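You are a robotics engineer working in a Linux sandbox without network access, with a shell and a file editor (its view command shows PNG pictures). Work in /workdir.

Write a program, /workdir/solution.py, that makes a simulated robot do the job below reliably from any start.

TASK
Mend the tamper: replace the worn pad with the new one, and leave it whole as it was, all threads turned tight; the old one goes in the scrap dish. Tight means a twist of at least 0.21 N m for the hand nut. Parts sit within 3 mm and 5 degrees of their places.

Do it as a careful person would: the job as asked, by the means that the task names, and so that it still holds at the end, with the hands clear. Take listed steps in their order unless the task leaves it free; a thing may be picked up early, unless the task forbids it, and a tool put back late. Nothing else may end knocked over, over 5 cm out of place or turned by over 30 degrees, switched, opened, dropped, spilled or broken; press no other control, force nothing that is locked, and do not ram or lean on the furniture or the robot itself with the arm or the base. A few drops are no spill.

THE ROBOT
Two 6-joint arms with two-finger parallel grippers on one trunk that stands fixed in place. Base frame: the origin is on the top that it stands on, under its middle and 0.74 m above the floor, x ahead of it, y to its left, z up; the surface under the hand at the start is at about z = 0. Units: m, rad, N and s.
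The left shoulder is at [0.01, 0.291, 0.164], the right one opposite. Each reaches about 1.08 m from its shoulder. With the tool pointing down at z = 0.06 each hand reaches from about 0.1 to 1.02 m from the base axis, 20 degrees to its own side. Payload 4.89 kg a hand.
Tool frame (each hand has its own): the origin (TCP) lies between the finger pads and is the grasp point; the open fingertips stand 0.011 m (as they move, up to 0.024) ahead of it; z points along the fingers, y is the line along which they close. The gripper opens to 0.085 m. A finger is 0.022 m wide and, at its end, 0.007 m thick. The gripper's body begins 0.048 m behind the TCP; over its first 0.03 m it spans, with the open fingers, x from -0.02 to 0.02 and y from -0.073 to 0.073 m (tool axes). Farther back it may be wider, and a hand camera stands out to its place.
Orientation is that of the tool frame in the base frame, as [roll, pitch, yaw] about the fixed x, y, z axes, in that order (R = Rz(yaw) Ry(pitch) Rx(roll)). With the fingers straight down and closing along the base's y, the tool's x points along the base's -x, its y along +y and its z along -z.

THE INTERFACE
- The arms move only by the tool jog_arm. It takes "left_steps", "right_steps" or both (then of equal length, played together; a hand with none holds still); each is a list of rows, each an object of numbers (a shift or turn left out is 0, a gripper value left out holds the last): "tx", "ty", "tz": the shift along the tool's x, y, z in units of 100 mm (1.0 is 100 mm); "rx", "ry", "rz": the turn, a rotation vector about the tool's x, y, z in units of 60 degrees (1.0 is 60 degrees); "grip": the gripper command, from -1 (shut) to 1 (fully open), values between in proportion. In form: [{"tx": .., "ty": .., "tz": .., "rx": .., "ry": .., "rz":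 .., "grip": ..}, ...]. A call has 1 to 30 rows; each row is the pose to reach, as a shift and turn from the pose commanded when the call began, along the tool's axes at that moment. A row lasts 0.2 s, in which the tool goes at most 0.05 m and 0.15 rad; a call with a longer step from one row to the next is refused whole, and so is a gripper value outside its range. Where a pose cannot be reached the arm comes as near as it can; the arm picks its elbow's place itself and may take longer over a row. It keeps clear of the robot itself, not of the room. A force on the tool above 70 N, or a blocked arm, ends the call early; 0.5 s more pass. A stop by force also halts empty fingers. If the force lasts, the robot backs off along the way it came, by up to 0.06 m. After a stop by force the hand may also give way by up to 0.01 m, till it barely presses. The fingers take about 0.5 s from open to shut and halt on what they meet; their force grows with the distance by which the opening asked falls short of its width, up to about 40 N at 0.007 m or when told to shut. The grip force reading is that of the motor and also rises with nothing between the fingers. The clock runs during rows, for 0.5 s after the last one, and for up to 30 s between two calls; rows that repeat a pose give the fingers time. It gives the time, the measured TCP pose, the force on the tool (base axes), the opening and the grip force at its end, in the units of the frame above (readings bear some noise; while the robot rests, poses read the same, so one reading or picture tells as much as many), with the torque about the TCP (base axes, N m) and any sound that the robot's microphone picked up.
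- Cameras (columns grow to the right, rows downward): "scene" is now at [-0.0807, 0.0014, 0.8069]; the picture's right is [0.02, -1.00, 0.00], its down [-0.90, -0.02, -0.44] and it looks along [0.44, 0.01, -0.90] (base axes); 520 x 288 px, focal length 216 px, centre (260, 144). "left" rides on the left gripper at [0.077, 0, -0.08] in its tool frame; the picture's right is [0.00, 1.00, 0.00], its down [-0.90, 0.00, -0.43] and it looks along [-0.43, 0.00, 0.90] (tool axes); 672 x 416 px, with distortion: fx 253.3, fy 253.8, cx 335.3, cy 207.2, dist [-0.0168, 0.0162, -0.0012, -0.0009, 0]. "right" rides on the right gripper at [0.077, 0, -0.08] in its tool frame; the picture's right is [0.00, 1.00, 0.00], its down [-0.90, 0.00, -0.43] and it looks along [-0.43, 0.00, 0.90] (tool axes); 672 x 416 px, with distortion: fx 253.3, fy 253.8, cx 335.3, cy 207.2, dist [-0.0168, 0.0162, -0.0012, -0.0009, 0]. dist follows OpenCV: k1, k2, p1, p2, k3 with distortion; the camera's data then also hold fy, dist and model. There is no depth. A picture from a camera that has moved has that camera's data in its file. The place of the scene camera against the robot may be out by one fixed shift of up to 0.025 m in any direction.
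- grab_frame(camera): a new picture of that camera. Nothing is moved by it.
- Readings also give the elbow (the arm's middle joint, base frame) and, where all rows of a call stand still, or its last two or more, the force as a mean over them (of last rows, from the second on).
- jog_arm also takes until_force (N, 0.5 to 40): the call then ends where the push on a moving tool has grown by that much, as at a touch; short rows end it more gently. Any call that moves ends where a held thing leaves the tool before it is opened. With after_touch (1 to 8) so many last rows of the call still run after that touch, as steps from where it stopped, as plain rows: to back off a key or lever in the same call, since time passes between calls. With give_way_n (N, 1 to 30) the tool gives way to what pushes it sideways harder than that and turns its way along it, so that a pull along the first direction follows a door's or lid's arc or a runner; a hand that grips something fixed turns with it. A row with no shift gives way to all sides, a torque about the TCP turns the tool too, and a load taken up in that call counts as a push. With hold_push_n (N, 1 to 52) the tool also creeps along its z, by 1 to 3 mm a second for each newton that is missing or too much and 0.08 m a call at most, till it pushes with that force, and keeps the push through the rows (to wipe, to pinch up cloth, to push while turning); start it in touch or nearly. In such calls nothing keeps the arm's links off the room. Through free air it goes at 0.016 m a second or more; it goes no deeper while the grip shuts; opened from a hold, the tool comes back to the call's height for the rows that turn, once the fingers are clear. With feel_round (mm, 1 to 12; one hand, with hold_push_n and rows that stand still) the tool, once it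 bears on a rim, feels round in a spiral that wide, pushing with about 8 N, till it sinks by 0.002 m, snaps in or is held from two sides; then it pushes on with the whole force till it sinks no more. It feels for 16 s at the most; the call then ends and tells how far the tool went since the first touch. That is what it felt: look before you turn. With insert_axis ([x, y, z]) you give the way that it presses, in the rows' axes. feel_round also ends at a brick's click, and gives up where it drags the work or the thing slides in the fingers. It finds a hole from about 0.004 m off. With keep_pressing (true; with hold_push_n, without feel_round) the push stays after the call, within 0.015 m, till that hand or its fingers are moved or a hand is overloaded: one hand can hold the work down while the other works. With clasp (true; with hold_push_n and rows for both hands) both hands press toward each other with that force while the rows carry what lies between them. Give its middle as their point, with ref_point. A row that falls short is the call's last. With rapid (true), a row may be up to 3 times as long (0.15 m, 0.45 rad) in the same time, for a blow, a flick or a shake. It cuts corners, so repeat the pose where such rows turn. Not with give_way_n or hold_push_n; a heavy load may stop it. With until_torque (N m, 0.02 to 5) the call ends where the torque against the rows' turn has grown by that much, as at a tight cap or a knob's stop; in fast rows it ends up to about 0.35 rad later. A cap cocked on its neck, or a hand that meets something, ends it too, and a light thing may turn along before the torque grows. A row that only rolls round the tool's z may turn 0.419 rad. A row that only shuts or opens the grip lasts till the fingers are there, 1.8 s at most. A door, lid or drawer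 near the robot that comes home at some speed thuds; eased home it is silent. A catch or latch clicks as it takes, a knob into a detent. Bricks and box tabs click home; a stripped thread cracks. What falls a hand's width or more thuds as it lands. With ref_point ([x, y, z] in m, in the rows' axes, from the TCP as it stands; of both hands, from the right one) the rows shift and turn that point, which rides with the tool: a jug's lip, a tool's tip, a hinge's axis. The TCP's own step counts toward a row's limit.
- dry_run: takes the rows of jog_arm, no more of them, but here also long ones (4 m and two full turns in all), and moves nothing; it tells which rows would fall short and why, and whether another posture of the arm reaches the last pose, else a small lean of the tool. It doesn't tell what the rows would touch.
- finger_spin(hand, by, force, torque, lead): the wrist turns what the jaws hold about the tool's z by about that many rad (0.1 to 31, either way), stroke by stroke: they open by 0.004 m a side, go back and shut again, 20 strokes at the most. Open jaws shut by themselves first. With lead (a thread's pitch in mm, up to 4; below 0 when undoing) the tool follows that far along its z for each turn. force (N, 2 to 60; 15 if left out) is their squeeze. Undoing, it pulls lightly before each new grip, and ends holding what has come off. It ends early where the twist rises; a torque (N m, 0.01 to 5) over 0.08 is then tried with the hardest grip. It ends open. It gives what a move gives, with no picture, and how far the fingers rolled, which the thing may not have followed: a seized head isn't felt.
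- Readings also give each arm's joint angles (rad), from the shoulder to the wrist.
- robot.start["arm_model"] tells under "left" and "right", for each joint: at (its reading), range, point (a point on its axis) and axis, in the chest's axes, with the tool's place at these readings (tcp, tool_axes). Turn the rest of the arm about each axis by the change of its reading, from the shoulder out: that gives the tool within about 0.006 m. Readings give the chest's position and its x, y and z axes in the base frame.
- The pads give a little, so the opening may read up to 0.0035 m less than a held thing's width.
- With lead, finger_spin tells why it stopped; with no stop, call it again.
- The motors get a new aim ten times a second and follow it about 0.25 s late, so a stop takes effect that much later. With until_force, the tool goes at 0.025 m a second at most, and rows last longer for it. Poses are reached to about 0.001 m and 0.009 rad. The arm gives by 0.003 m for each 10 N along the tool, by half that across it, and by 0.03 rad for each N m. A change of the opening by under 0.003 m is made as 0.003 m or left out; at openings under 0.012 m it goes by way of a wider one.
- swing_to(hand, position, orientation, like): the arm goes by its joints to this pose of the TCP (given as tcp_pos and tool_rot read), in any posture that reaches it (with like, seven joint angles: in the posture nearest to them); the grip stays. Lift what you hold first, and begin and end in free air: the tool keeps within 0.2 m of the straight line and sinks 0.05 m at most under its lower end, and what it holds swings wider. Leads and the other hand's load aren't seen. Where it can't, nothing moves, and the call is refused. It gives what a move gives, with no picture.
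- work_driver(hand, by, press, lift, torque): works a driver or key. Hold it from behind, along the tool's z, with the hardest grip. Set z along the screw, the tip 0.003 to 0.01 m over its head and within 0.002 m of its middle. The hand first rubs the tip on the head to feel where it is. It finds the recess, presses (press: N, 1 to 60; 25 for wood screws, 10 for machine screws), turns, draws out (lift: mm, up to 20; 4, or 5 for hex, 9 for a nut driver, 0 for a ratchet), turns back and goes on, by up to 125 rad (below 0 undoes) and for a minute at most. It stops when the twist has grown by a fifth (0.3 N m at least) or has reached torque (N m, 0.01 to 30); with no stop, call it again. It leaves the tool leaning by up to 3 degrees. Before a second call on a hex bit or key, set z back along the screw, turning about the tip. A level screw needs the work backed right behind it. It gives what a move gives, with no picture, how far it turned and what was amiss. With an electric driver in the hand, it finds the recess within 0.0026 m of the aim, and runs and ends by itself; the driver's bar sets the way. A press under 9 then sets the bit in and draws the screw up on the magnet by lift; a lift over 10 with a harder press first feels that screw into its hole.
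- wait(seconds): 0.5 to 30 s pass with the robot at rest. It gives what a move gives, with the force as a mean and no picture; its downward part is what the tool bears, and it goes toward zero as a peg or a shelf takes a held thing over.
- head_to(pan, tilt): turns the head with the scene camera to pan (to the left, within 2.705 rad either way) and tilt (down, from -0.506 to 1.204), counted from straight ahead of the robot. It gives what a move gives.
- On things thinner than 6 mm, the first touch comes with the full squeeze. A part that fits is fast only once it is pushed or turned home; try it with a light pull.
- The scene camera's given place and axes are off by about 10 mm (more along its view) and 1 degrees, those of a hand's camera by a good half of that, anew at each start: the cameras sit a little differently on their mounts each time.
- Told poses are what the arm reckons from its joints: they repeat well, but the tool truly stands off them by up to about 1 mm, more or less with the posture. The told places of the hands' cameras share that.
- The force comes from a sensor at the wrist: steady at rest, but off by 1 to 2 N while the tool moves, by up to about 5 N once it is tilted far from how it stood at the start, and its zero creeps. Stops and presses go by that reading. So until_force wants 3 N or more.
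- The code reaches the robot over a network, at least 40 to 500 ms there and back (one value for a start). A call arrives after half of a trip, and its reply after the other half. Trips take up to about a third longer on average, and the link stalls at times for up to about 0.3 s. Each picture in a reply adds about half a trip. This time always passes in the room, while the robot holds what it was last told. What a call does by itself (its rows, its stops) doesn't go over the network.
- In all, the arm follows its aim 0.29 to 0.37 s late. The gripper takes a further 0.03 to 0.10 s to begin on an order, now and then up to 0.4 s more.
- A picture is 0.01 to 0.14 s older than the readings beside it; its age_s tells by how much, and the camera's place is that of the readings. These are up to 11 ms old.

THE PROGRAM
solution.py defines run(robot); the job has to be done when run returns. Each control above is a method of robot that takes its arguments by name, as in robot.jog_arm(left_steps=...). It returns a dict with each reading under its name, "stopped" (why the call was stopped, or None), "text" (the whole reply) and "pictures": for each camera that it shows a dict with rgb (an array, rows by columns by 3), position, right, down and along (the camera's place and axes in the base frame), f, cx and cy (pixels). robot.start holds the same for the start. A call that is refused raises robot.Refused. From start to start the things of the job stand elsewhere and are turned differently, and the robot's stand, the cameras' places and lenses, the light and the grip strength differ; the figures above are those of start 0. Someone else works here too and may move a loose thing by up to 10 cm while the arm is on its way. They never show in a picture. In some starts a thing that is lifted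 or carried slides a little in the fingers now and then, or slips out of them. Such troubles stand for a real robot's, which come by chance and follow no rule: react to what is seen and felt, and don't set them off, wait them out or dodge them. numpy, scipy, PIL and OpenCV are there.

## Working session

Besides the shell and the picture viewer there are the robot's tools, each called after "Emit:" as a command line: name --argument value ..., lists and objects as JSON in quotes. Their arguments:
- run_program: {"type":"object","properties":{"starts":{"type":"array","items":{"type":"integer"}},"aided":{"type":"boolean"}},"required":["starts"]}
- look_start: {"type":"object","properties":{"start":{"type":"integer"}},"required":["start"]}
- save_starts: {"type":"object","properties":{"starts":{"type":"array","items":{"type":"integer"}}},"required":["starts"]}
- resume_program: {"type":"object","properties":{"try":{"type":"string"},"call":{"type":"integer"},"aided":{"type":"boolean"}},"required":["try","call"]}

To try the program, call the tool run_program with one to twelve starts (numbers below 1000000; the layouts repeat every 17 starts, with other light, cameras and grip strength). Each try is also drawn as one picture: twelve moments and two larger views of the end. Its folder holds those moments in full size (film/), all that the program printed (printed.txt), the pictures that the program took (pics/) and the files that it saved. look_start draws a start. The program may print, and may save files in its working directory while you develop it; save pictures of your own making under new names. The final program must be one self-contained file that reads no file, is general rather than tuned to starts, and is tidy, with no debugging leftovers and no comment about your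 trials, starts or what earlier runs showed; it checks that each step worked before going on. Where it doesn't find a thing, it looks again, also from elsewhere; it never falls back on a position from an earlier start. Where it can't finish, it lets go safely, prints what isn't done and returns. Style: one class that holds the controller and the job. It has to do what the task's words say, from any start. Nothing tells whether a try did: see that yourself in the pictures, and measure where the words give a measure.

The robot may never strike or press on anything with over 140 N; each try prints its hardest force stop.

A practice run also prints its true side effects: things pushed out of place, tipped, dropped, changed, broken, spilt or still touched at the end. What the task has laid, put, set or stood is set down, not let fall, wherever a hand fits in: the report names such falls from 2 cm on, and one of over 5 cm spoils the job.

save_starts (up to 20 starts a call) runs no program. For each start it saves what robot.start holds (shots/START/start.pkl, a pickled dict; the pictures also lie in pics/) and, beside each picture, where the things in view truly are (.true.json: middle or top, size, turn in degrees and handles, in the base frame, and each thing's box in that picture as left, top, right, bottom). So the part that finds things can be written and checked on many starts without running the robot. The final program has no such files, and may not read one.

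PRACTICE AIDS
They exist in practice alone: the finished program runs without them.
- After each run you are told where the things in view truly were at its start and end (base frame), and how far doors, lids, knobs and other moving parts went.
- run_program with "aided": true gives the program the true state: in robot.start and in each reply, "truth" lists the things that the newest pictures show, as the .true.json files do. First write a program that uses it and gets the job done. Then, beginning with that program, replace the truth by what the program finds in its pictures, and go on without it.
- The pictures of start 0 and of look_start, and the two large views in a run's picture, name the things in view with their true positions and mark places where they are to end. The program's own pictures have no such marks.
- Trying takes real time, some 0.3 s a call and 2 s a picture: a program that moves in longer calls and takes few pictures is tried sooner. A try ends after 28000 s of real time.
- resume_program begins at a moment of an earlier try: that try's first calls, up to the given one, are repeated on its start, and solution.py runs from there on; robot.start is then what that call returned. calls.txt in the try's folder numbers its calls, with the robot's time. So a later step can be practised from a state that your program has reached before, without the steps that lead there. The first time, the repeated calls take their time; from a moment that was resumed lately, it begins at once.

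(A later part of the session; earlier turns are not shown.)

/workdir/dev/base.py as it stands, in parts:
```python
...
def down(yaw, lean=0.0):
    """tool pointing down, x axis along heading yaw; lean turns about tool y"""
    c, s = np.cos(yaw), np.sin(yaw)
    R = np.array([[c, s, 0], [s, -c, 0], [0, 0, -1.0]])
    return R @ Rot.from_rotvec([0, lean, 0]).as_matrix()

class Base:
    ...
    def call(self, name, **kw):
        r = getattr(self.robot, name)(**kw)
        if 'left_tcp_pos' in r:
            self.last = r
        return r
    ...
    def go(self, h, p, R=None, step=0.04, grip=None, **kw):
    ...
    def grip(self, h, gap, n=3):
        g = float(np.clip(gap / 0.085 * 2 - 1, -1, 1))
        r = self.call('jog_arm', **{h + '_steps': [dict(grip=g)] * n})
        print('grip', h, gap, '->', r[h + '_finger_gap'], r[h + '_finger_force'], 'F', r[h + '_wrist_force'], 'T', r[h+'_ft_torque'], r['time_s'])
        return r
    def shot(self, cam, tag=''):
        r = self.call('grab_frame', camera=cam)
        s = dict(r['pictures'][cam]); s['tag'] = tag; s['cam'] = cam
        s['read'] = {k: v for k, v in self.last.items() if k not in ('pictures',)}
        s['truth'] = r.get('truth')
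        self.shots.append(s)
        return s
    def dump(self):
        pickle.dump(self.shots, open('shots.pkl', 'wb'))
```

View /workdir/runs/003_start0/film.png

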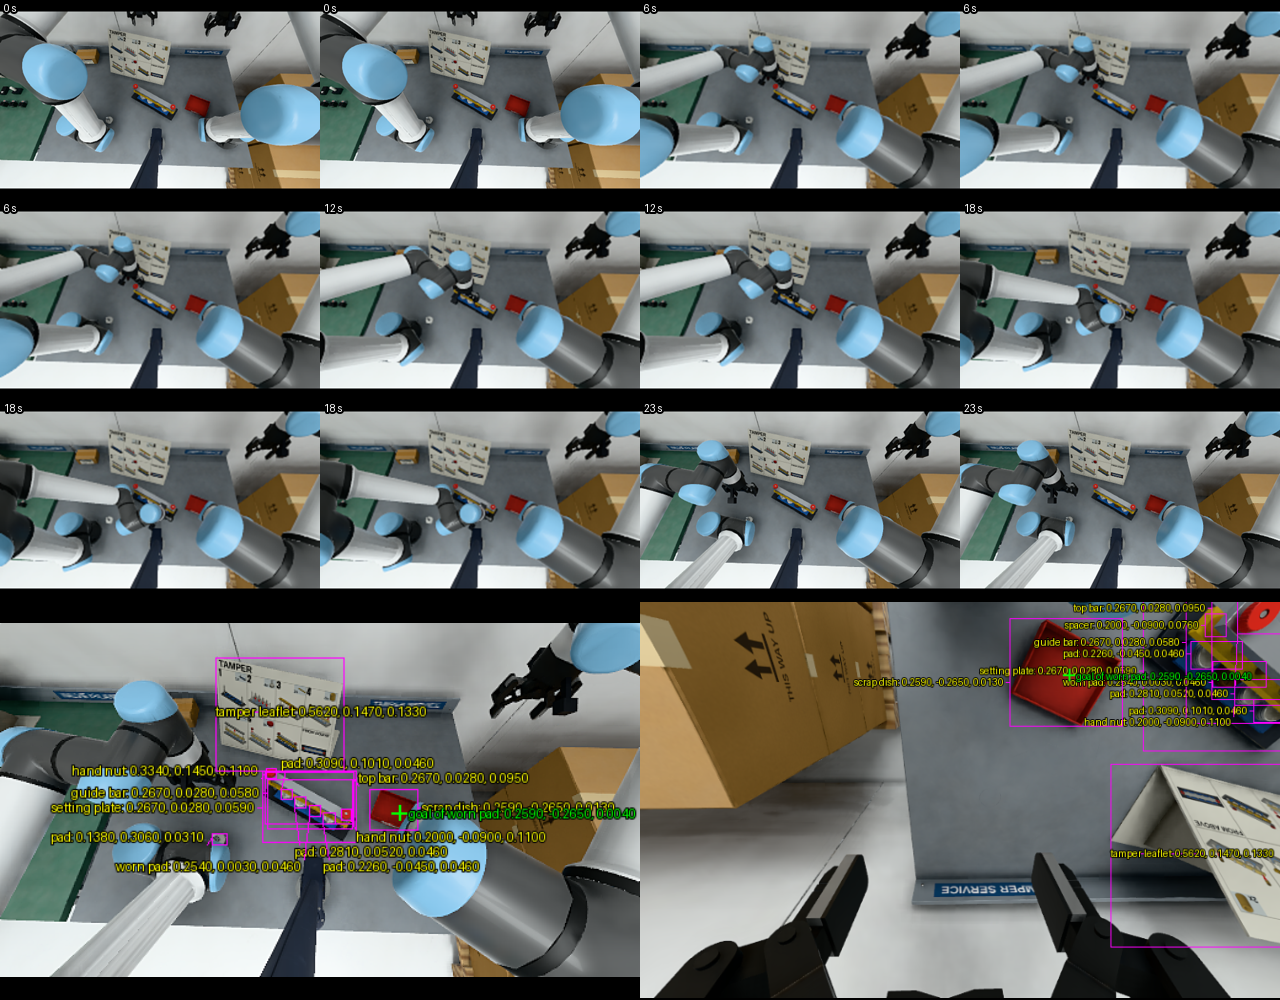

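View /workdir/v/m.png

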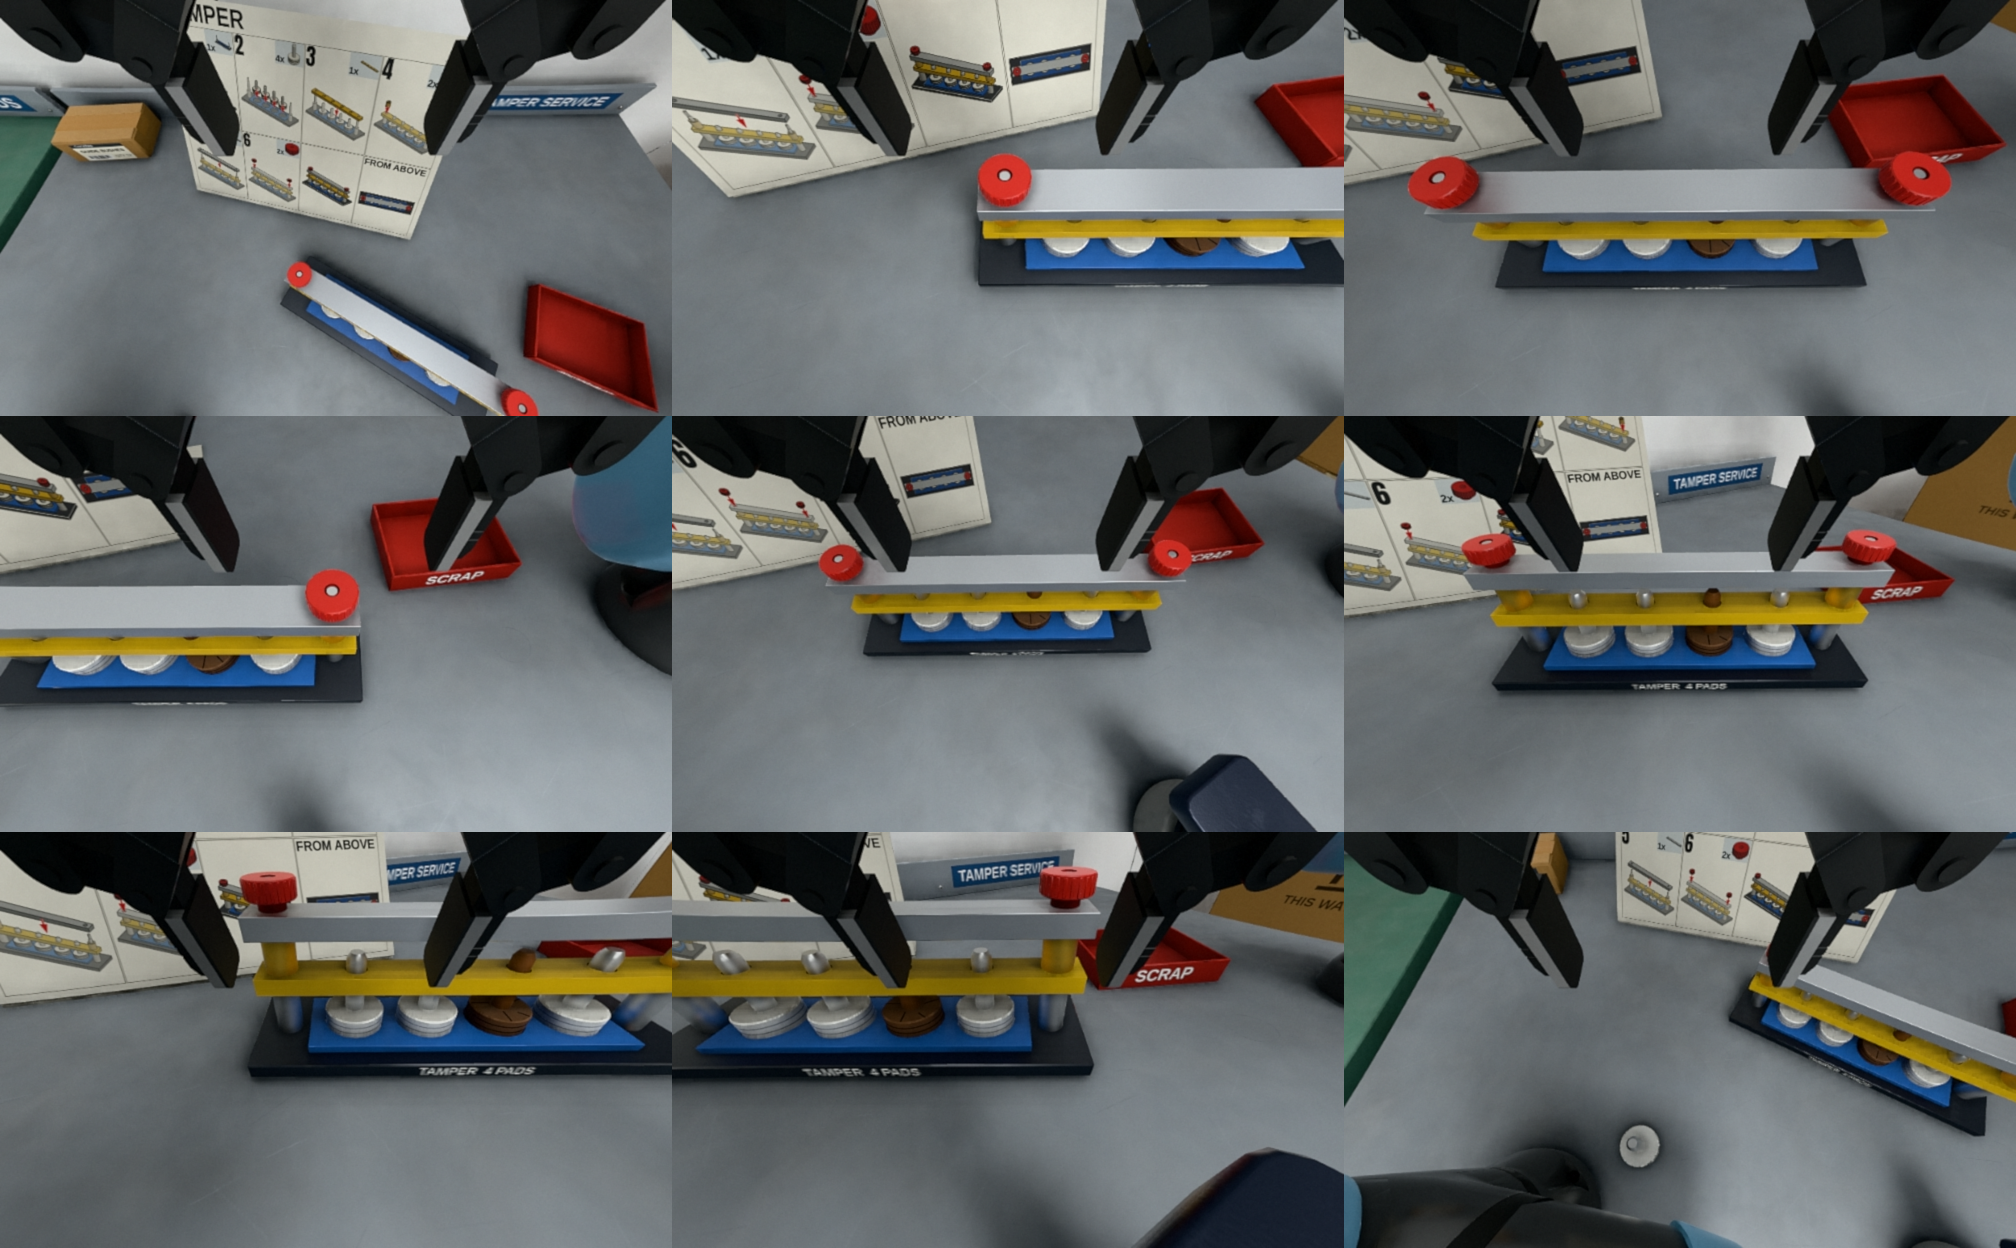

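```bash
cd /workdir; python3 -c "
from PIL import Image
a=Image.open('runs/003_start0/pics/018_left.png').rotate(180).crop((220,20,560,260)).resize((1360,960),Image.LANCZOS)
a.save('v/a.png')
a=Image.open('runs/003_start0/pics/007_left.png').rotate(180).crop((290,140,410,260)).resize((720,720),Image.LANCZOS)
b=Image.open('runs/003_start0/pics/024_left.png').rotate(180).crop((255,275,335,355)).resize((720,720),Image.LANCZOS)
W=Image.new('RGB',(1440,720)); W.paste(a,(0,0)); W.paste(b,(720,0)); W.save('v/b.png')
"
```

```text
(no output)
```

View /workdir/v/a.png

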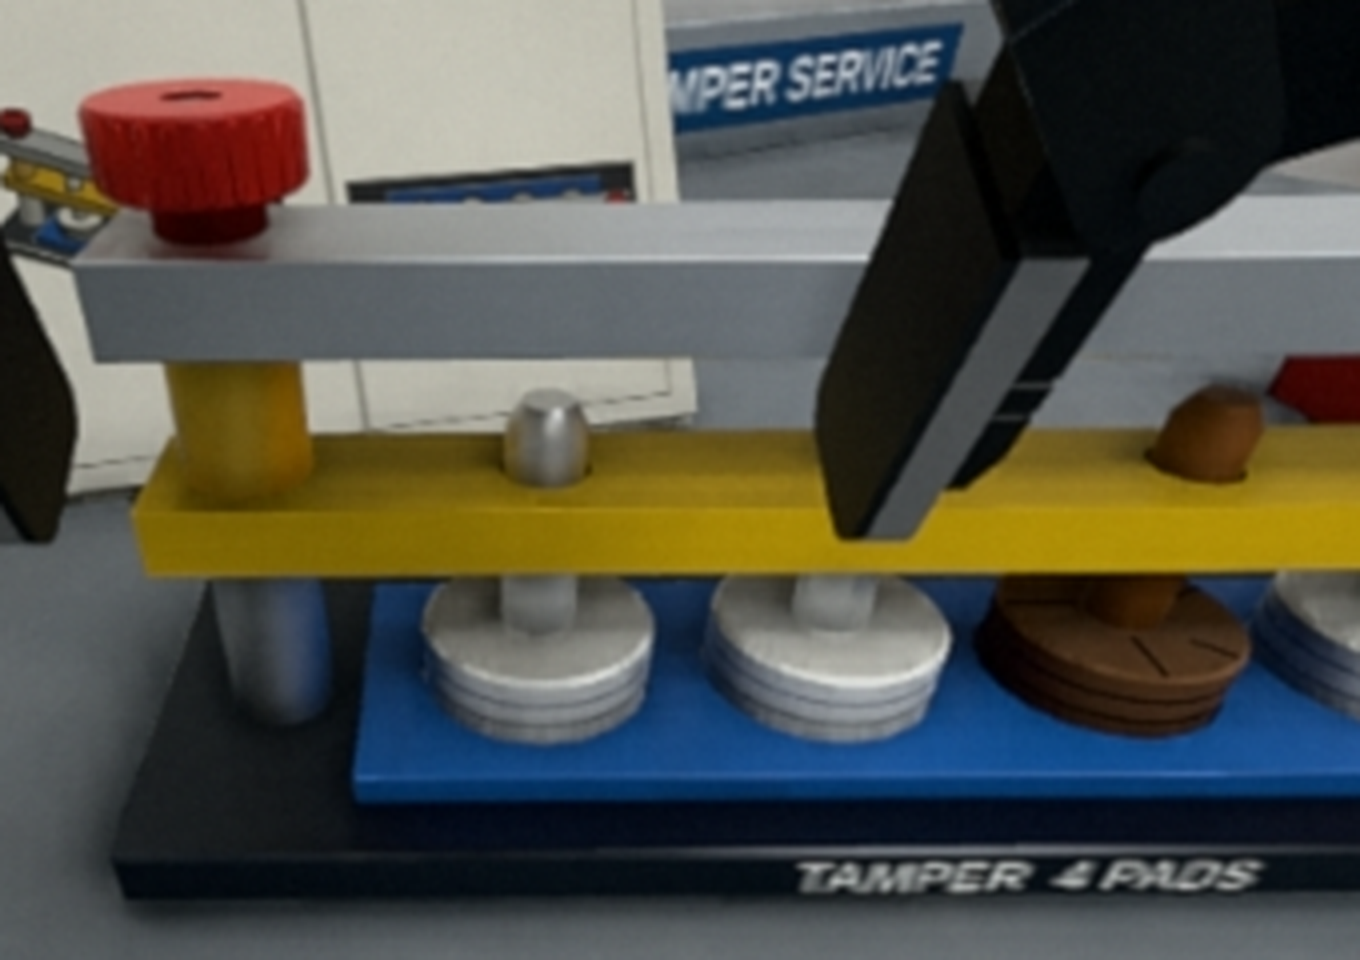

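View /workdir/v/b.png

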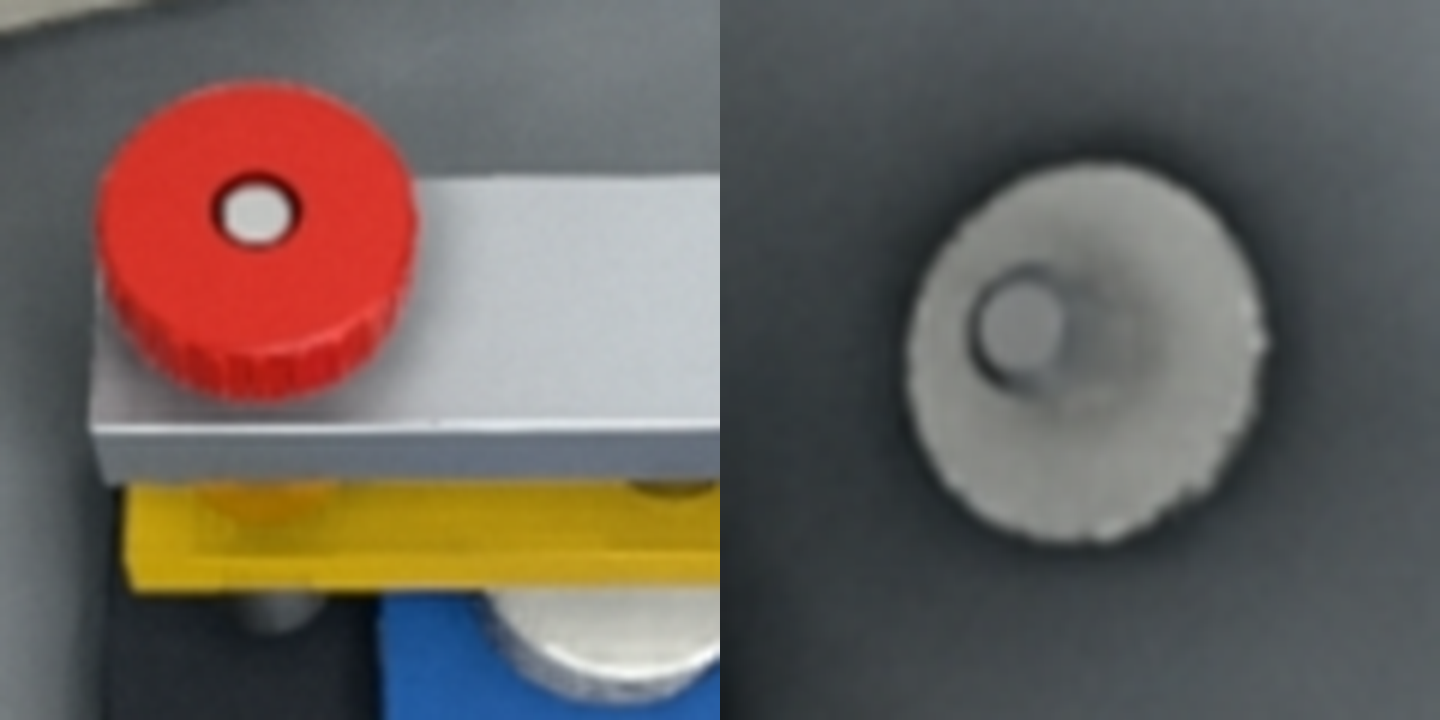

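```bash
cd /workdir; cat dev/base.py > solution.py; cat >> solution.py <<'EOF'

def brief(r, h='left'):
    print('   ', ' | '.join(l for l in r['text'].split('\n') if not l.startswith(('right_', 'chest', 'head', 'left_elbow'))))

def run(robot):
    b = Base(robot)
    c = np.array([0.267, 0.028, 0]); yaw = np.radians(-120)
    u = np.array([np.cos(yaw), np.sin(yaw), 0]); v = np.array([-u[1], u[0], 0]); Z = np.array([0, 0, 1.0])
    b.go('right', [0.35, -0.45, 0.38], down(np.pi))
    b.go('left', [0.35, 0.1, 0.36], down(np.pi))
    head = np.arctan2(-v[1], -v[0])
    n = c - 0.135 * u
    b.go('left', n + 0.16 * Z, down(head)); b.grip('left', 0.045)
    b.go('left', n + 0.128 * Z, down(head), step=0.01); b.shot('left')
    b.grip('left', 0.0); b.shot('left')
    b.grip('left', 0.04)
    for i in range(4):
        r = b.call('finger_spin', hand='left', by=-12.56, lead=-1.25, torque=0.6)
        brief(r)
        s = b.shot('left')
        print([ (t['centre'], t['yaw'], t['tilt']) for t in s['truth'] if t['name'] in ('hand nut', 'setting plate')])
        if r['left_finger_force'] > 5: break
    b.dump()
EOF
```

```text
(no output)
```

Emit:
run_program --starts '[0]' --aided true

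```text
start 0: the program ran to its end; ended at 220 s after 17 calls; force stops 0; side effects: th nut is still touched; picture: runs/004_start0/film.png
truly, at the start (base frame, m): setting plate middle [0.267, 0.028, 0.059], turned -120.0 degrees; pad middle [0.309, 0.101, 0.046], turned -120.0 degrees; pad middle [0.281, 0.052, 0.046], turned -120.0 degrees; pad middle [0.138, 0.306, 0.031], turned 80.0 degrees; pad middle [0.226, -0.045, 0.046], turned -120.0 degrees; guide bar middle [0.267, 0.028, 0.058], turned -120.0 degrees; top bar middle [0.267, 0.028, 0.095], turned -120.0 degrees; spacer middle [0.334, 0.145, 0.076], turned -120.0 degrees; hand nut middle [0.334, 0.145, 0.11], turned -120.0 degrees; hand nut middle [0.2, -0.09, 0.11], turned -120.0 degrees; worn pad middle [0.254, 0.003, 0.046], turned -120.0 degrees; scrap dish top [0.259, -0.265, 0.004], turned -112.0 degrees; tamper leaflet middle [0.562, 0.147, 0.133], turned -104.0 degrees; scrap dish middle [0.259, -0.265, 0.013], turned -112.0 degrees
truly, at the end (base frame, m): setting plate middle [0.267, 0.028, 0.059], turned -120.0 degrees; pad middle [0.309, 0.101, 0.046], turned -120.0 degrees; pad middle [0.281, 0.052, 0.046], turned -120.0 degrees; pad middle [0.138, 0.306, 0.031], turned 80.0 degrees; pad middle [0.226, -0.045, 0.046], turned -120.0 degrees; guide bar middle [0.267, 0.028, 0.058], turned -120.0 degrees; top bar middle [0.267, 0.028, 0.095], turned -120.0 degrees; spacer middle [0.334, 0.145, 0.076], turned -120.0 degrees; spacer middle [0.2, -0.09, 0.076], turned -120.0 degrees; hand nut middle [0.334, 0.145, 0.123], turned 40.0 degrees; hand nut middle [0.2, -0.09, 0.11], turned -120.0 degrees; worn pad middle [0.253, 0.003, 0.046], turned -120.0 degrees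; scrap dish top [0.259, -0.265, 0.004], turned -112.0 degrees; tamper leaflet middle [0.562, 0.147, 0.133], turned -104.0 degrees; scrap dish middle [0.259, -0.265, 0.013], turned -112.0 degrees
 0.36] err [-0.5 -0.1 -0.1] F [0.5, 0.8, 0.5] T [-0.13, 0.06, -0.02] gap 0.0852 0.2 stop None t 4.0
go left [0.3345 0.1449 0.16  ] err [-0.2 -0.1  0.6] F [0.0, 0.0, 0.8] T [0.0, 0.0, 0.03] gap 0.0852 0.1 stop None t 6.0
grip left 0.045 -> 0.0452 0.0 F [0.0, -0.5, 0.9] T [0.06, -0.01, 0.02] 7.8
go left [0.3345 0.1449 0.128 ] err [-0.2  0.1 -0.7] F [-0.1, 0.8, 0.4] T [-0.13, -0.02, -0.01] gap 0.0452 0.1 stop None t 9.4
grip left 0.0 -> 0.03 39.4 F [-0.5, 0.2, 0.8] T [-0.24, 0.08, -0.15] 11.3
grip left 0.04 -> 0.0404 0.1 F [-0.1, 1.2, 0.9] T [-0.17, -0.02, -0.01] 13.1
    time_s: 76.8 | left_tcp_pos: [0.3345, 0.145, 0.1295] | left_tool_rot: [-3.133, 0.004, 2.608] | left_wrist_force: [0.2, 0.3, 0.5] | left_mean force: [0.2, 0.43, 0.51] | left_ft_torque: [-0.07, 0.01, -0.01] | left_finger_gap: 0.0444 | left_finger_force: 0.0 | left_joint angles: [0.428, -0.155, 0.0, 2.3, 2.145, 1.56, -0.106] | fingers rolled: -12.566 | strokes: 6
[([0.267, 0.028, 0.059], -120.0, 0), ([0.334, 0.145, 0.113], -120.0, 0), ([0.2, -0.09, 0.11], -120.0, 0)]
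    time_s: 142.8 | left_tcp_pos: [0.3342, 0.1456, 0.1326] | left_tool_rot: [-3.121, 0.004, 2.601] | left_wrist_force: [0.5, 0.7, 0.3] | left_mean force: [0.5, 0.51, 0.24] | left_ft_torque: [-0.12, 0.05, -0.01] | left_finger_gap: 0.0444 | left_finger_force: 0.0 | left_joint angles: [0.421, -0.164, 0.0, 2.297, 2.133, 1.55, -0.122] | fingers rolled: -12.566 | strokes: 6
[([0.267, 0.028, 0.059], -120.0, 0), ([0.334, 0.145, 0.115], -120.0, 0), ([0.2, -0.09, 0.11], -120.0, 0)]
    time_s: 210.6 | left_tcp_pos: [0.3338, 0.1455, 0.1349] | left_tool_rot: [-3.124, 0.005, 2.588] | left_wrist_force: [-0.1, -0.3, -0.2] | left_mean force: [-0.21, -0.02, -0.05] | left_ft_torque: [-0.03, -0.01, -0.01] | left_finger_gap: 0.0444 | left_finger_force: 0.0 | left_joint angles: [0.422, -0.171, 0.0, 2.295, 2.128, 1.553, -0.133] | fingers rolled: -12.566 | strokes: 6
[([0.267, 0.028, 0.059], -120.0, 0), ([0.334, 0.145, 0.118], -120.0, 0), ([0.2, -0.09, 0.11], -120.0, 0)]
    time_s: 220.0 | left_tcp_pos: [0.3337, 0.1457, 0.1405] | left_tool_rot: [3.128, -0.016, -0.908] | left_wrist_force: [0.6, 0.4, 0.4] | left_ft_torque: [-0.06, 0.09, -0.03] | left_finger_gap: 0.03 | left_finger_force: 39.8 | left_joint angles: [0.421, -0.182, 0.0, 2.29, 2.115, 1.552, 2.655] | fingers rolled: -2.793 | strokes: 2 | stopped: it has come off its thread and is still held
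[([0.267, 0.028, 0.059], -120.0, 0), ([0.334, 0.145, 0.123], 40.0, 2), ([0.2, -0.09, 0.11], -120.0, 0)]
```

```bash
cd /workdir; ls -la --time-style=full-iso runs/004_start0 runs/004_start0/pics | head -40; cat > dev/mont.py <<'EOF'
import sys, glob
from PIL import Image, ImageDraw
def mont(fs, out='v/m.png', cols=3, crop=None, scale=1):
    ims=[]
    for f in fs:
        im=Image.open(f).convert('RGB')
        if 'scene' not in f: im=im.rotate(180)
        if crop: im=im.crop(crop)
        if scale!=1: im=im.resize((int(im.width*scale),int(im.height*scale)),Image.LANCZOS)
        ImageDraw.Draw(im).text((3,3),f.split('/')[-1],fill=(0,255,0))
        ims.append(im)
    w,h=max(i.width for i in ims),max(i.height for i in ims)
    W=Image.new('RGB',(w*min(cols,len(ims)),h*((len(ims)+cols-1)//cols)))
    for i,im in enumerate(ims): W.paste(im,((i%cols)*w,(i//cols)*h))
    W.save(out)
EOF
python3 -c "
import sys,glob; sys.path.insert(0,'dev')
from mont import mont
mont(sorted(glob.glob('runs/004_start0/pics/*left.png'))[1:],crop=(186,20,486,240),scale=1.7)"
```

```text
runs/004_start0:
total 6152
drwxr-xr-x 4 agent agent    4096 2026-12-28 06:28:52.998204164 +0000 .
drwxr-xr-x 5 agent agent    4096 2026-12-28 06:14:14.126167094 +0000 ..
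-rw-r--r-- 1 agent agent     331 1970-01-01 00:00:00.000000000 +0000 calls.txt
drwxr-xr-x 2 agent agent    4096 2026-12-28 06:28:52.990204163 +0000 film
-rw-r--r-- 1 agent agent 1197704 1970-01-01 00:00:00.000000000 +0000 film.png
drwxr-xr-x 2 agent agent    4096 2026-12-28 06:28:12.769998731 +0000 pics
-rw-r--r-- 1 agent agent    2639 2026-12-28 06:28:12.778202467 +0000 printed.txt
-rw-r--r-- 1 agent agent 5069691 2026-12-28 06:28:12.786202467 +0000 shots.pkl
-rw-r--r-- 1 agent agent    3682 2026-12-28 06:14:14.133843652 +0000 solution.py

runs/004_start0/pics:
total 2944
drwxr-xr-x 2 agent agent   4096 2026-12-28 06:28:12.769998731 +0000 .
drwxr-xr-x 4 agent agent   4096 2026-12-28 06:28:52.998204164 +0000 ..
-rw-r--r-- 1 agent agent    274 1970-01-01 00:00:00.000000000 +0000 000_left.json
-rw-r--r-- 1 agent agent 337046 1970-01-01 00:00:00.000000000 +0000 000_left.png
-rw-r--r-- 1 agent agent    270 1970-01-01 00:00:00.000000000 +0000 000_right.json
-rw-r--r-- 1 agent agent 385060 1970-01-01 00:00:00.000000000 +0000 000_right.png
-rw-r--r-- 1 agent agent    199 1970-01-01 00:00:00.000000000 +0000 000_scene.json
-rw-r--r-- 1 agent agent 241741 1970-01-01 00:00:00.000000000 +0000 000_scene.png
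-rw-r--r-- 1 agent agent    279 1970-01-01 00:00:00.000000000 +0000 007_left.json
-rw-r--r-- 1 agent agent 327565 1970-01-01 00:00:00.000000000 +0000 007_left.png
-rw-r--r-- 1 agent agent    277 1970-01-01 00:00:00.000000000 +0000 010_left.json
-rw-r--r-- 1 agent agent 324012 1970-01-01 00:00:00.000000000 +0000 010_left.png
-rw-r--r-- 1 agent agent    278 1970-01-01 00:00:00.000000000 +0000 014_left.json
-rw-r--r-- 1 agent agent 327321 1970-01-01 00:00:00.000000000 +0000 014_left.png
-rw-r--r-- 1 agent agent    280 1970-01-01 00:00:00.000000000 +0000 017_left.json
-rw-r--r-- 1 agent agent 327056 1970-01-01 00:00:00.000000000 +0000 017_left.png
-rw-r--r-- 1 agent agent    277 1970-01-01 00:00:00.000000000 +0000 020_left.json
-rw-r--r-- 1 agent agent 328786 1970-01-01 00:00:00.000000000 +0000 020_left.png
-rw-r--r-- 1 agent agent    280 1970-01-01 00:00:00.000000000 +0000 022_left.json
-rw-r--r-- 1 agent agent 349487 1970-01-01 00:00:00.000000000 +0000 022_left.png
```

View /workdir/v/m.png

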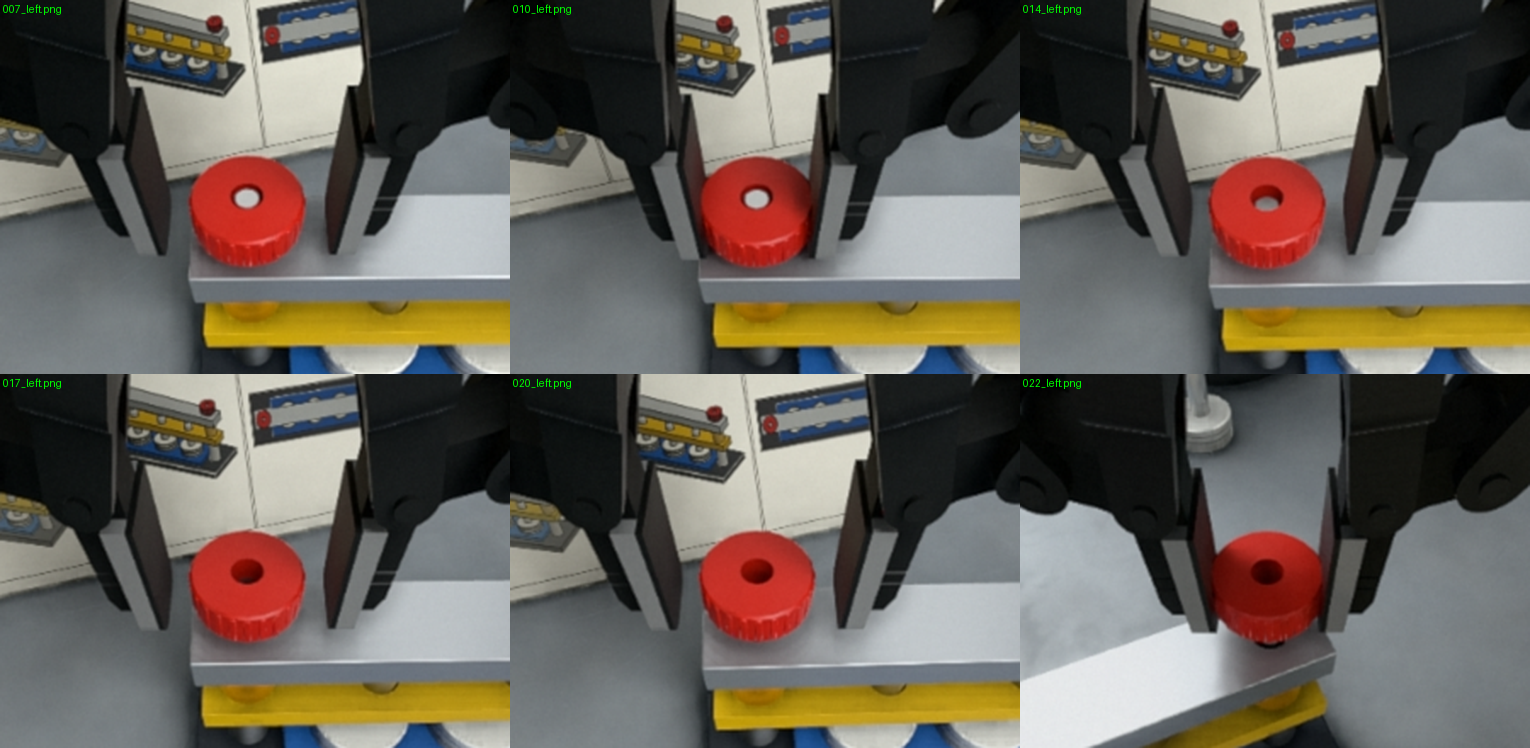

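```bash
cd /workdir; ls -la --time-style=full-iso runs/003_start0 | head -12; cat dev/base.py > solution.py; cat >> solution.py <<'EOF'

def run(robot):
    b = Base(robot)
    t0 = time.time(); print('wall', t0)
    def tick(s): print(s, round(time.time() - t0, 1), b.last['time_s'])
    b.call('wait', seconds=3); tick('wait')
    b.go('left', [0.35, 0.2, 0.36], down(np.pi)); tick('go')
    b.shot('left'); tick('shot')
    b.shot('scene'); tick('scene')
    rz = lambda a, **k: dict(rz=float(a / (np.pi / 3)), **k)
    r = b.call('jog_arm', left_steps=[rz(0.415 * (i + 1)) for i in range(5)]); tick('roll'); print(r['left_joint angles'], r['left_tool_rot'], r["left joints allow a turn about the tool's z of"])
    for name, rows, kw in [('roll+tz', [rz(-0.415 * (i + 1), tz=-0.001 * (i + 1)) for i in range(5)], {}),
                       ('rapid', [rz(0.9 * (i + 1)) for i in range(2)], dict(rapid=True)),
                       ('rapid2', [rz(-0.44 * (i + 1), tz=-0.001 * (i + 1)) for i in range(5)], dict(rapid=True)),
                       ('grip', [dict(grip=0.0)], {}), ('grip2', [dict(grip=-0.2)], {}), ('grip3', [dict(grip=-1.0)], {}),
                       ('still', [dict()], {})]:
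        try:
            r = b.call('jog_arm', left_steps=rows, **kw); tick(name); print(r['left_joint angles'], r['left_tool_rot'], r['left_tcp_pos'], r['left_finger_gap'], r['stopped'])
        except robot.Refused as e:
            print(name, 'refused', e)
    r = robot.dry_run(left_steps=[dict(tz=2.0), dict(tz=2.0, tx=3.0), dict(tz=2.0, tx=3.0, rz=6.0)]); tick('dry'); print(r)
    r = robot.dry_run(left_steps=[dict(tz=0.1)]); tick('dry'); print(r)
    b.shot('left')
    b.dump()
EOF
```

```text
total 8576
drwxr-xr-x 4 agent agent    4096 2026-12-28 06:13:06.114164226 +0000 .
drwxr-xr-x 5 agent agent    4096 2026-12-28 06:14:14.126167094 +0000 ..
-rw-r--r-- 1 agent agent     391 1970-01-01 00:00:00.000000000 +0000 calls.txt
drwxr-xr-x 2 agent agent    4096 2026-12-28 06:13:06.106164225 +0000 film
-rw-r--r-- 1 agent agent 1146446 1970-01-01 00:00:00.000000000 +0000 film.png
drwxr-xr-x 2 agent agent    4096 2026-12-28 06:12:58.000709667 +0000 pics
-rw-r--r-- 1 agent agent    3144 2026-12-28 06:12:56.742086487 +0000 printed.txt
-rw-r--r-- 1 agent agent 7605676 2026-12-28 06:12:58.012691626 +0000 shots.pkl
-rw-r--r-- 1 agent agent    3761 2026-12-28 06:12:09.831527144 +0000 solution.py
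```

Emit:
run_program --starts '[0,1,2]'

```text
start 0: the program ran to its end; ended at 17 s after 15 calls; force stops 0; side effects: none; picture: runs/005_start0/film.png
truly, at the start (base frame, m): setting plate middle [0.267, 0.028, 0.059], turned -120.0 degrees; pad middle [0.309, 0.101, 0.046], turned -120.0 degrees; pad middle [0.281, 0.052, 0.046], turned -120.0 degrees; pad middle [0.138, 0.306, 0.031], turned 80.0 degrees; pad middle [0.226, -0.045, 0.046], turned -120.0 degrees; guide bar middle [0.267, 0.028, 0.058], turned -120.0 degrees; top bar middle [0.267, 0.028, 0.095], turned -120.0 degrees; spacer middle [0.334, 0.145, 0.076], turned -120.0 degrees; hand nut middle [0.334, 0.145, 0.11], turned -120.0 degrees; hand nut middle [0.2, -0.09, 0.11], turned -120.0 degrees; worn pad middle [0.254, 0.003, 0.046], turned -120.0 degrees; scrap dish top [0.259, -0.265, 0.004], turned -112.0 degrees; tamper leaflet middle [0.562, 0.147, 0.133], turned -104.0 degrees; scrap dish middle [0.259, -0.265, 0.013], turned -112.0 degrees
truly, at the end (base frame, m): setting plate middle [0.267, 0.028, 0.059], turned -120.0 degrees; pad middle [0.309, 0.101, 0.046], turned -120.0 degrees; pad middle [0.281, 0.052, 0.046], turned -120.0 degrees; pad middle [0.138, 0.306, 0.031], turned 80.0 degrees; pad middle [0.226, -0.045, 0.046], turned -120.0 degrees; guide bar middle [0.267, 0.028, 0.058], turned -120.0 degrees; top bar middle [0.267, 0.028, 0.095], turned -120.0 degrees; spacer middle [0.334, 0.145, 0.076], turned -120.0 degrees; hand nut middle [0.334, 0.145, 0.11], turned -120.0 degrees; hand nut middle [0.2, -0.09, 0.11], turned -120.0 degrees; worn pad middle [0.254, 0.003, 0.046], turned -120.0 degrees; scrap dish top [0.259, -0.265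, 0.004], turned -112.0 degrees; tamper leaflet middle [0.562, 0.147, 0.133], turned -104.0 degrees; scrap dish middle [0.259, -0.265, 0.013], turned -112.0 degrees
wall 1798439433.641654
wait 5.1 3.6
go left [0.35 0.2  0.36] err [-0.4 -0.2  0.1] F [-0.1, 0.6, 0.5] T [-0.1, -0.03, -0.01] gap 0.0852 0.2 stop None t 5.6
go 8.4 5.6
shot 10.2 5.6
scene 11.2 5.6
roll 14.1 8.0
[0.272, -0.365, 0.0, 1.831, 1.466, 1.571, -1.801] [-3.141, 0.0, 1.068] [1.222, -4.712]
roll+tz 17.1 9.8
[0.274, -0.367, 0.0, 1.829, 1.468, 1.571, 0.274] [3.141, 0.003, -3.14] [0.3497, 0.1996, 0.361] 0.0852 None
rapid refused row 1 steps farther than a row can; nothing moved
rapid2 20.3 11.8
[0.274, -0.363, 0.0, 1.827, 1.464, 1.571, 2.477] [-3.141, 0.0, -0.939] [0.3499, 0.1996, 0.3609] 0.0852 None
grip 22.8 13.2
[0.274, -0.363, 0.0, 1.827, 1.464, 1.571, 2.475] [-3.141, 0.0, -0.939] [0.3499, 0.1996, 0.3609] 0.0424 None
grip2 24.7 14.4
[0.274, -0.363, 0.0, 1.827, 1.464, 1.571, 2.475] [-3.141, 0.0, -0.939] [0.3499, 0.1996, 0.3609] 0.0344 None
grip3 26.8 15.6
[0.274, -0.363, 0.0, 1.827, 1.464, 1.571, 2.475] [-3.141, 0.0, -0.939] [0.3499, 0.1996, 0.3609] 0.0 None
still 28.7 16.6
[0.274, -0.363, 0.0, 1.827, 1.464, 1.571, 2.475] [-3.141, 0.0, -0.939] [0.3499, 0.1996, 0.3609] 0.0 None
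dry 29.2 16.6
{'stopped': None, 'text': 'left hand would fall short: row 3 (row 3: joint 6 at its end (1 is at the shoulder); short by 0.001 m and 0.436 rad; another posture of the arm reaches the last pose)', 'left hand would fall short': 'row 3 (row 3: joint 6 at its end (1 is at the shoulder); short by 0.001 m and 0.436 rad; another posture of the arm reaches the last pose)', 'pictures': {}}
dry 29.5 16.6
{'stopped': None, 'text': 'every row is in reach', 'every row is in reach': '', 'pictures': {}}

start 1: the program ran to its end; ended at 15 s after 15 calls; force stops 0; side effects: none; picture: runs/005_start1/film.png
truly, at the start (base frame, m): setting plate middle [0.267, 0.038, 0.059], turned -67.0 degrees; pad middle [0.255, 0.063, 0.046], turned -67.0 degrees; pad middle [0.31, 0.251, 0.031], turned 33.0 degrees; guide bar middle [0.267, 0.038, 0.058], turned -67.0 degrees; top bar middle [0.267, 0.038, 0.095], turned -67.0 degrees; hand nut middle [0.213, 0.161, 0.11], turned -67.0 degrees; hand nut middle [0.32, -0.086, 0.11], turned -67.0 degrees; scrap dish top [0.357, -0.246, 0.004], turned -89.0 degrees; tamper leaflet middle [0.541, 0.189, 0.133], turned -92.0 degrees; scrap dish middle [0.357, -0.246, 0.013], turned -89.0 degrees
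truly, at the end (base frame, m): setting plate middle [0.267, 0.038, 0.059], turned -67.0 degrees; pad middle [0.233, 0.115, 0.046], turned -67.0 degrees; pad middle [0.255, 0.063, 0.046], turned -67.0 degrees; pad middle [0.31, 0.251, 0.031], turned 33.0 degrees; pad middle [0.3, -0.04, 0.046], turned -67.0 degrees; guide bar middle [0.267, 0.038, 0.058], turned -67.0 degrees; top bar middle [0.267, 0.038, 0.095], turned -67.0 degrees; spacer middle [0.213, 0.161, 0.076], turned -67.0 degrees; hand nut middle [0.213, 0.161, 0.11], turned -67.0 degrees; hand nut middle [0.32, -0.086, 0.11], turned -67.0 degrees; worn pad middle [0.278, 0.012, 0.046], turned -67.0 degrees; scrap dish top [0.357, -0.246, 0.004], turned -89.0 degrees; tamper leaflet middle [0.541, 0.189, 0.133], turned -92.0 degrees; scrap dish middle [0.357, -0.246, 0.013], turned -89.0 degrees
wall 1798439433.8318202
wait 5.0 3.5
go left [0.35 0.2  0.36] err [-0.4 -0.4 -0.2] F [0.0, 0.4, -0.1] T [-0.05, 0.04, -0.01] gap 0.0853 0.1 stop None t 5.4
go 7.7 5.4
shot 9.3 5.4
scene 9.9 5.4
roll 12.5 7.2
[0.272, -0.363, 0.0, 1.829, 1.464, 1.569, -1.803] [-3.14, 0.001, 1.066] [1.222, -4.712]
roll+tz 15.1 8.8
[0.274, -0.365, 0.0, 1.831, 1.468, 1.571, 0.279] [3.142, 0.002, -3.136] [0.3497, 0.1997, 0.3603] 0.0853 None
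rapid refused row 1 steps farther than a row can; nothing moved
rapid2 17.8 10.5
[0.274, -0.361, 0.0, 1.826, 1.461, 1.573, 2.477] [3.14, 0.003, -0.939] [0.3499, 0.1998, 0.361] 0.0853 None
grip 19.3 11.5
[0.274, -0.361, 0.0, 1.826, 1.461, 1.573, 2.473] [3.14, 0.003, -0.943] [0.3499, 0.1998, 0.361] 0.042 None
grip2 21.3 12.6
[0.274, -0.361, 0.0, 1.826, 1.461, 1.573, 2.473] [3.14, 0.003, -0.943] [0.3499, 0.1998, 0.361] 0.0344 None
grip3 23.0 13.6
[0.274, -0.361, 0.0, 1.826, 1.461, 1.573, 2.473] [3.14, 0.003, -0.943] [0.3499, 0.1998, 0.361] 0.0 None
still 24.6 14.4
[0.274, -0.361, 0.0, 1.826, 1.461, 1.573, 2.473] [3.14, 0.003, -0.943] [0.3499, 0.1998, 0.361] 0.0 None
dry 25.0 14.4
{'stopped': None, 'text': 'left hand would fall short: row 3 (row 3: joint 6 at its end (1 is at the shoulder); short by 0.001 m and 0.436 rad; another posture of the arm reaches the last pose)', 'left hand would fall short': 'row 3 (row 3: joint 6 at its end (1 is at the shoulder); short by 0.001 m and 0.436 rad; another posture of the arm reaches the last pose)', 'pictures': {}}
dry 25.2 14.4
{'stopped': None, 'text': 'every row is in reach', 'every row is in reach': '', 'pictures': {}}

start 2: the program ran to its end; ended at 19 s after 15 calls; force stops 0; side effects: none; picture: runs/005_start2/film.png
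truly, at the start (base frame, m): setting plate middle [0.278, 0.047, 0.059], turned -106.0 degrees; pad middle [0.301, 0.127, 0.046], turned -106.0 degrees; pad middle [0.286, 0.073, 0.046], turned -106.0 degrees; pad middle [0.27, 0.348, 0.031], turned 84.0 degrees; pad middle [0.255, -0.034, 0.046], turned -106.0 degrees; guide bar middle [0.278, 0.047, 0.058], turned -106.0 degrees; top bar middle [0.278, 0.047, 0.095], turned -106.0 degrees; hand nut middle [0.314, 0.176, 0.11], turned -106.0 degrees; hand nut middle [0.241, -0.083, 0.11], turned -106.0 degrees; worn pad middle [0.27, 0.02, 0.046], turned -106.0 degrees; scrap dish top [0.281, -0.226, 0.004], turned -101.0 degrees; tamper leaflet middle [0.528, 0.144, 0.133], turned -93.0 degrees; scrap dish middle [0.281, -0.226, 0.013], turned -101.0 degrees
truly, at the end (base frame, m): setting plate middle [0.278, 0.047, 0.059], turned -106.0 degrees; pad middle [0.301, 0.127, 0.046], turned -106.0 degrees; pad middle [0.286, 0.073, 0.046], turned -106.0 degrees; pad middle [0.27, 0.348, 0.031], turned 84.0 degrees; pad middle [0.255, -0.034, 0.046], turned -106.0 degrees; guide bar middle [0.278, 0.047, 0.058], turned -106.0 degrees; top bar middle [0.278, 0.047, 0.095], turned -106.0 degrees; hand nut middle [0.314, 0.176, 0.11], turned -106.0 degrees; hand nut middle [0.241, -0.083, 0.11], turned -106.0 degrees; worn pad middle [0.27, 0.02, 0.046], turned -106.0 degrees; scrap dish top [0.281, -0.226, 0.004], turned -101.0 degrees; tamper leaflet middle [0.528, 0.144, 0.133], turned -93.0 degrees; scrap dish middle [0.281, -0.226, 0.013], turned -101.0 degrees
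wall 1798439433.768432
wait 5.0 3.7
go left [0.35 0.2  0.36] err [-0.4  0.2  0.3] F [0.4, -0.2, -0.3] T [0.05, 0.06, 0.01] gap 0.0852 0.1 stop None t 5.6
go 7.8 5.6
shot 10.1 5.6
scene 11.5 5.6
roll 14.5 8.3
[0.271, -0.363, 0.0, 1.827, 1.463, 1.569, -1.808] [-3.14, 0.002, 1.063] [1.222, -4.712]
roll+tz 17.5 10.2
[0.271, -0.365, 0.0, 1.831, 1.466, 1.571, 0.276] [-3.141, 0.002, -3.137] [0.3501, 0.2002, 0.3602] 0.0852 None
rapid refused row 1 steps farther than a row can; nothing moved
rapid2 20.9 12.4
[0.271, -0.361, 0.0, 1.826, 1.461, 1.571, 2.471] [3.14, 0.003, -0.942] [0.3501, 0.2002, 0.3607] 0.0852 None
grip 23.5 13.9
[0.271, -0.361, 0.0, 1.826, 1.461, 1.571, 2.468] [3.14, 0.003, -0.946] [0.3503, 0.2003, 0.361] 0.0423 None
grip2 25.4 15.2
[0.271, -0.361, 0.0, 1.826, 1.461, 1.571, 2.468] [3.14, 0.003, -0.946] [0.3503, 0.2003, 0.361] 0.0343 None
grip3 27.5 16.6
[0.271, -0.361, 0.0, 1.826, 1.461, 1.571, 2.468] [3.14, 0.003, -0.946] [0.3503, 0.2003, 0.361] 0.0 None
still 29.3 17.6
[0.271, -0.361, 0.0, 1.826, 1.461, 1.571, 2.468] [3.14, 0.003, -0.946] [0.3503, 0.2003, 0.361] 0.0 None
dry 30.5 17.6
{'stopped': None, 'text': 'left hand would fall short: row 3 (row 3: joint 6 at its end (1 is at the shoulder); short by 0.001 m and 0.436 rad; another posture of the arm reaches the last pose)', 'left hand would fall short': 'row 3 (row 3: joint 6 at its end (1 is at the shoulder); short by 0.001 m and 0.436 rad; another posture of the arm reaches the last pose)', 'pictures': {}}
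dry 31.1 17.6
{'stopped': None, 'text': 'every row is in reach', 'every row is in reach': '', 'pictures': {}}
```

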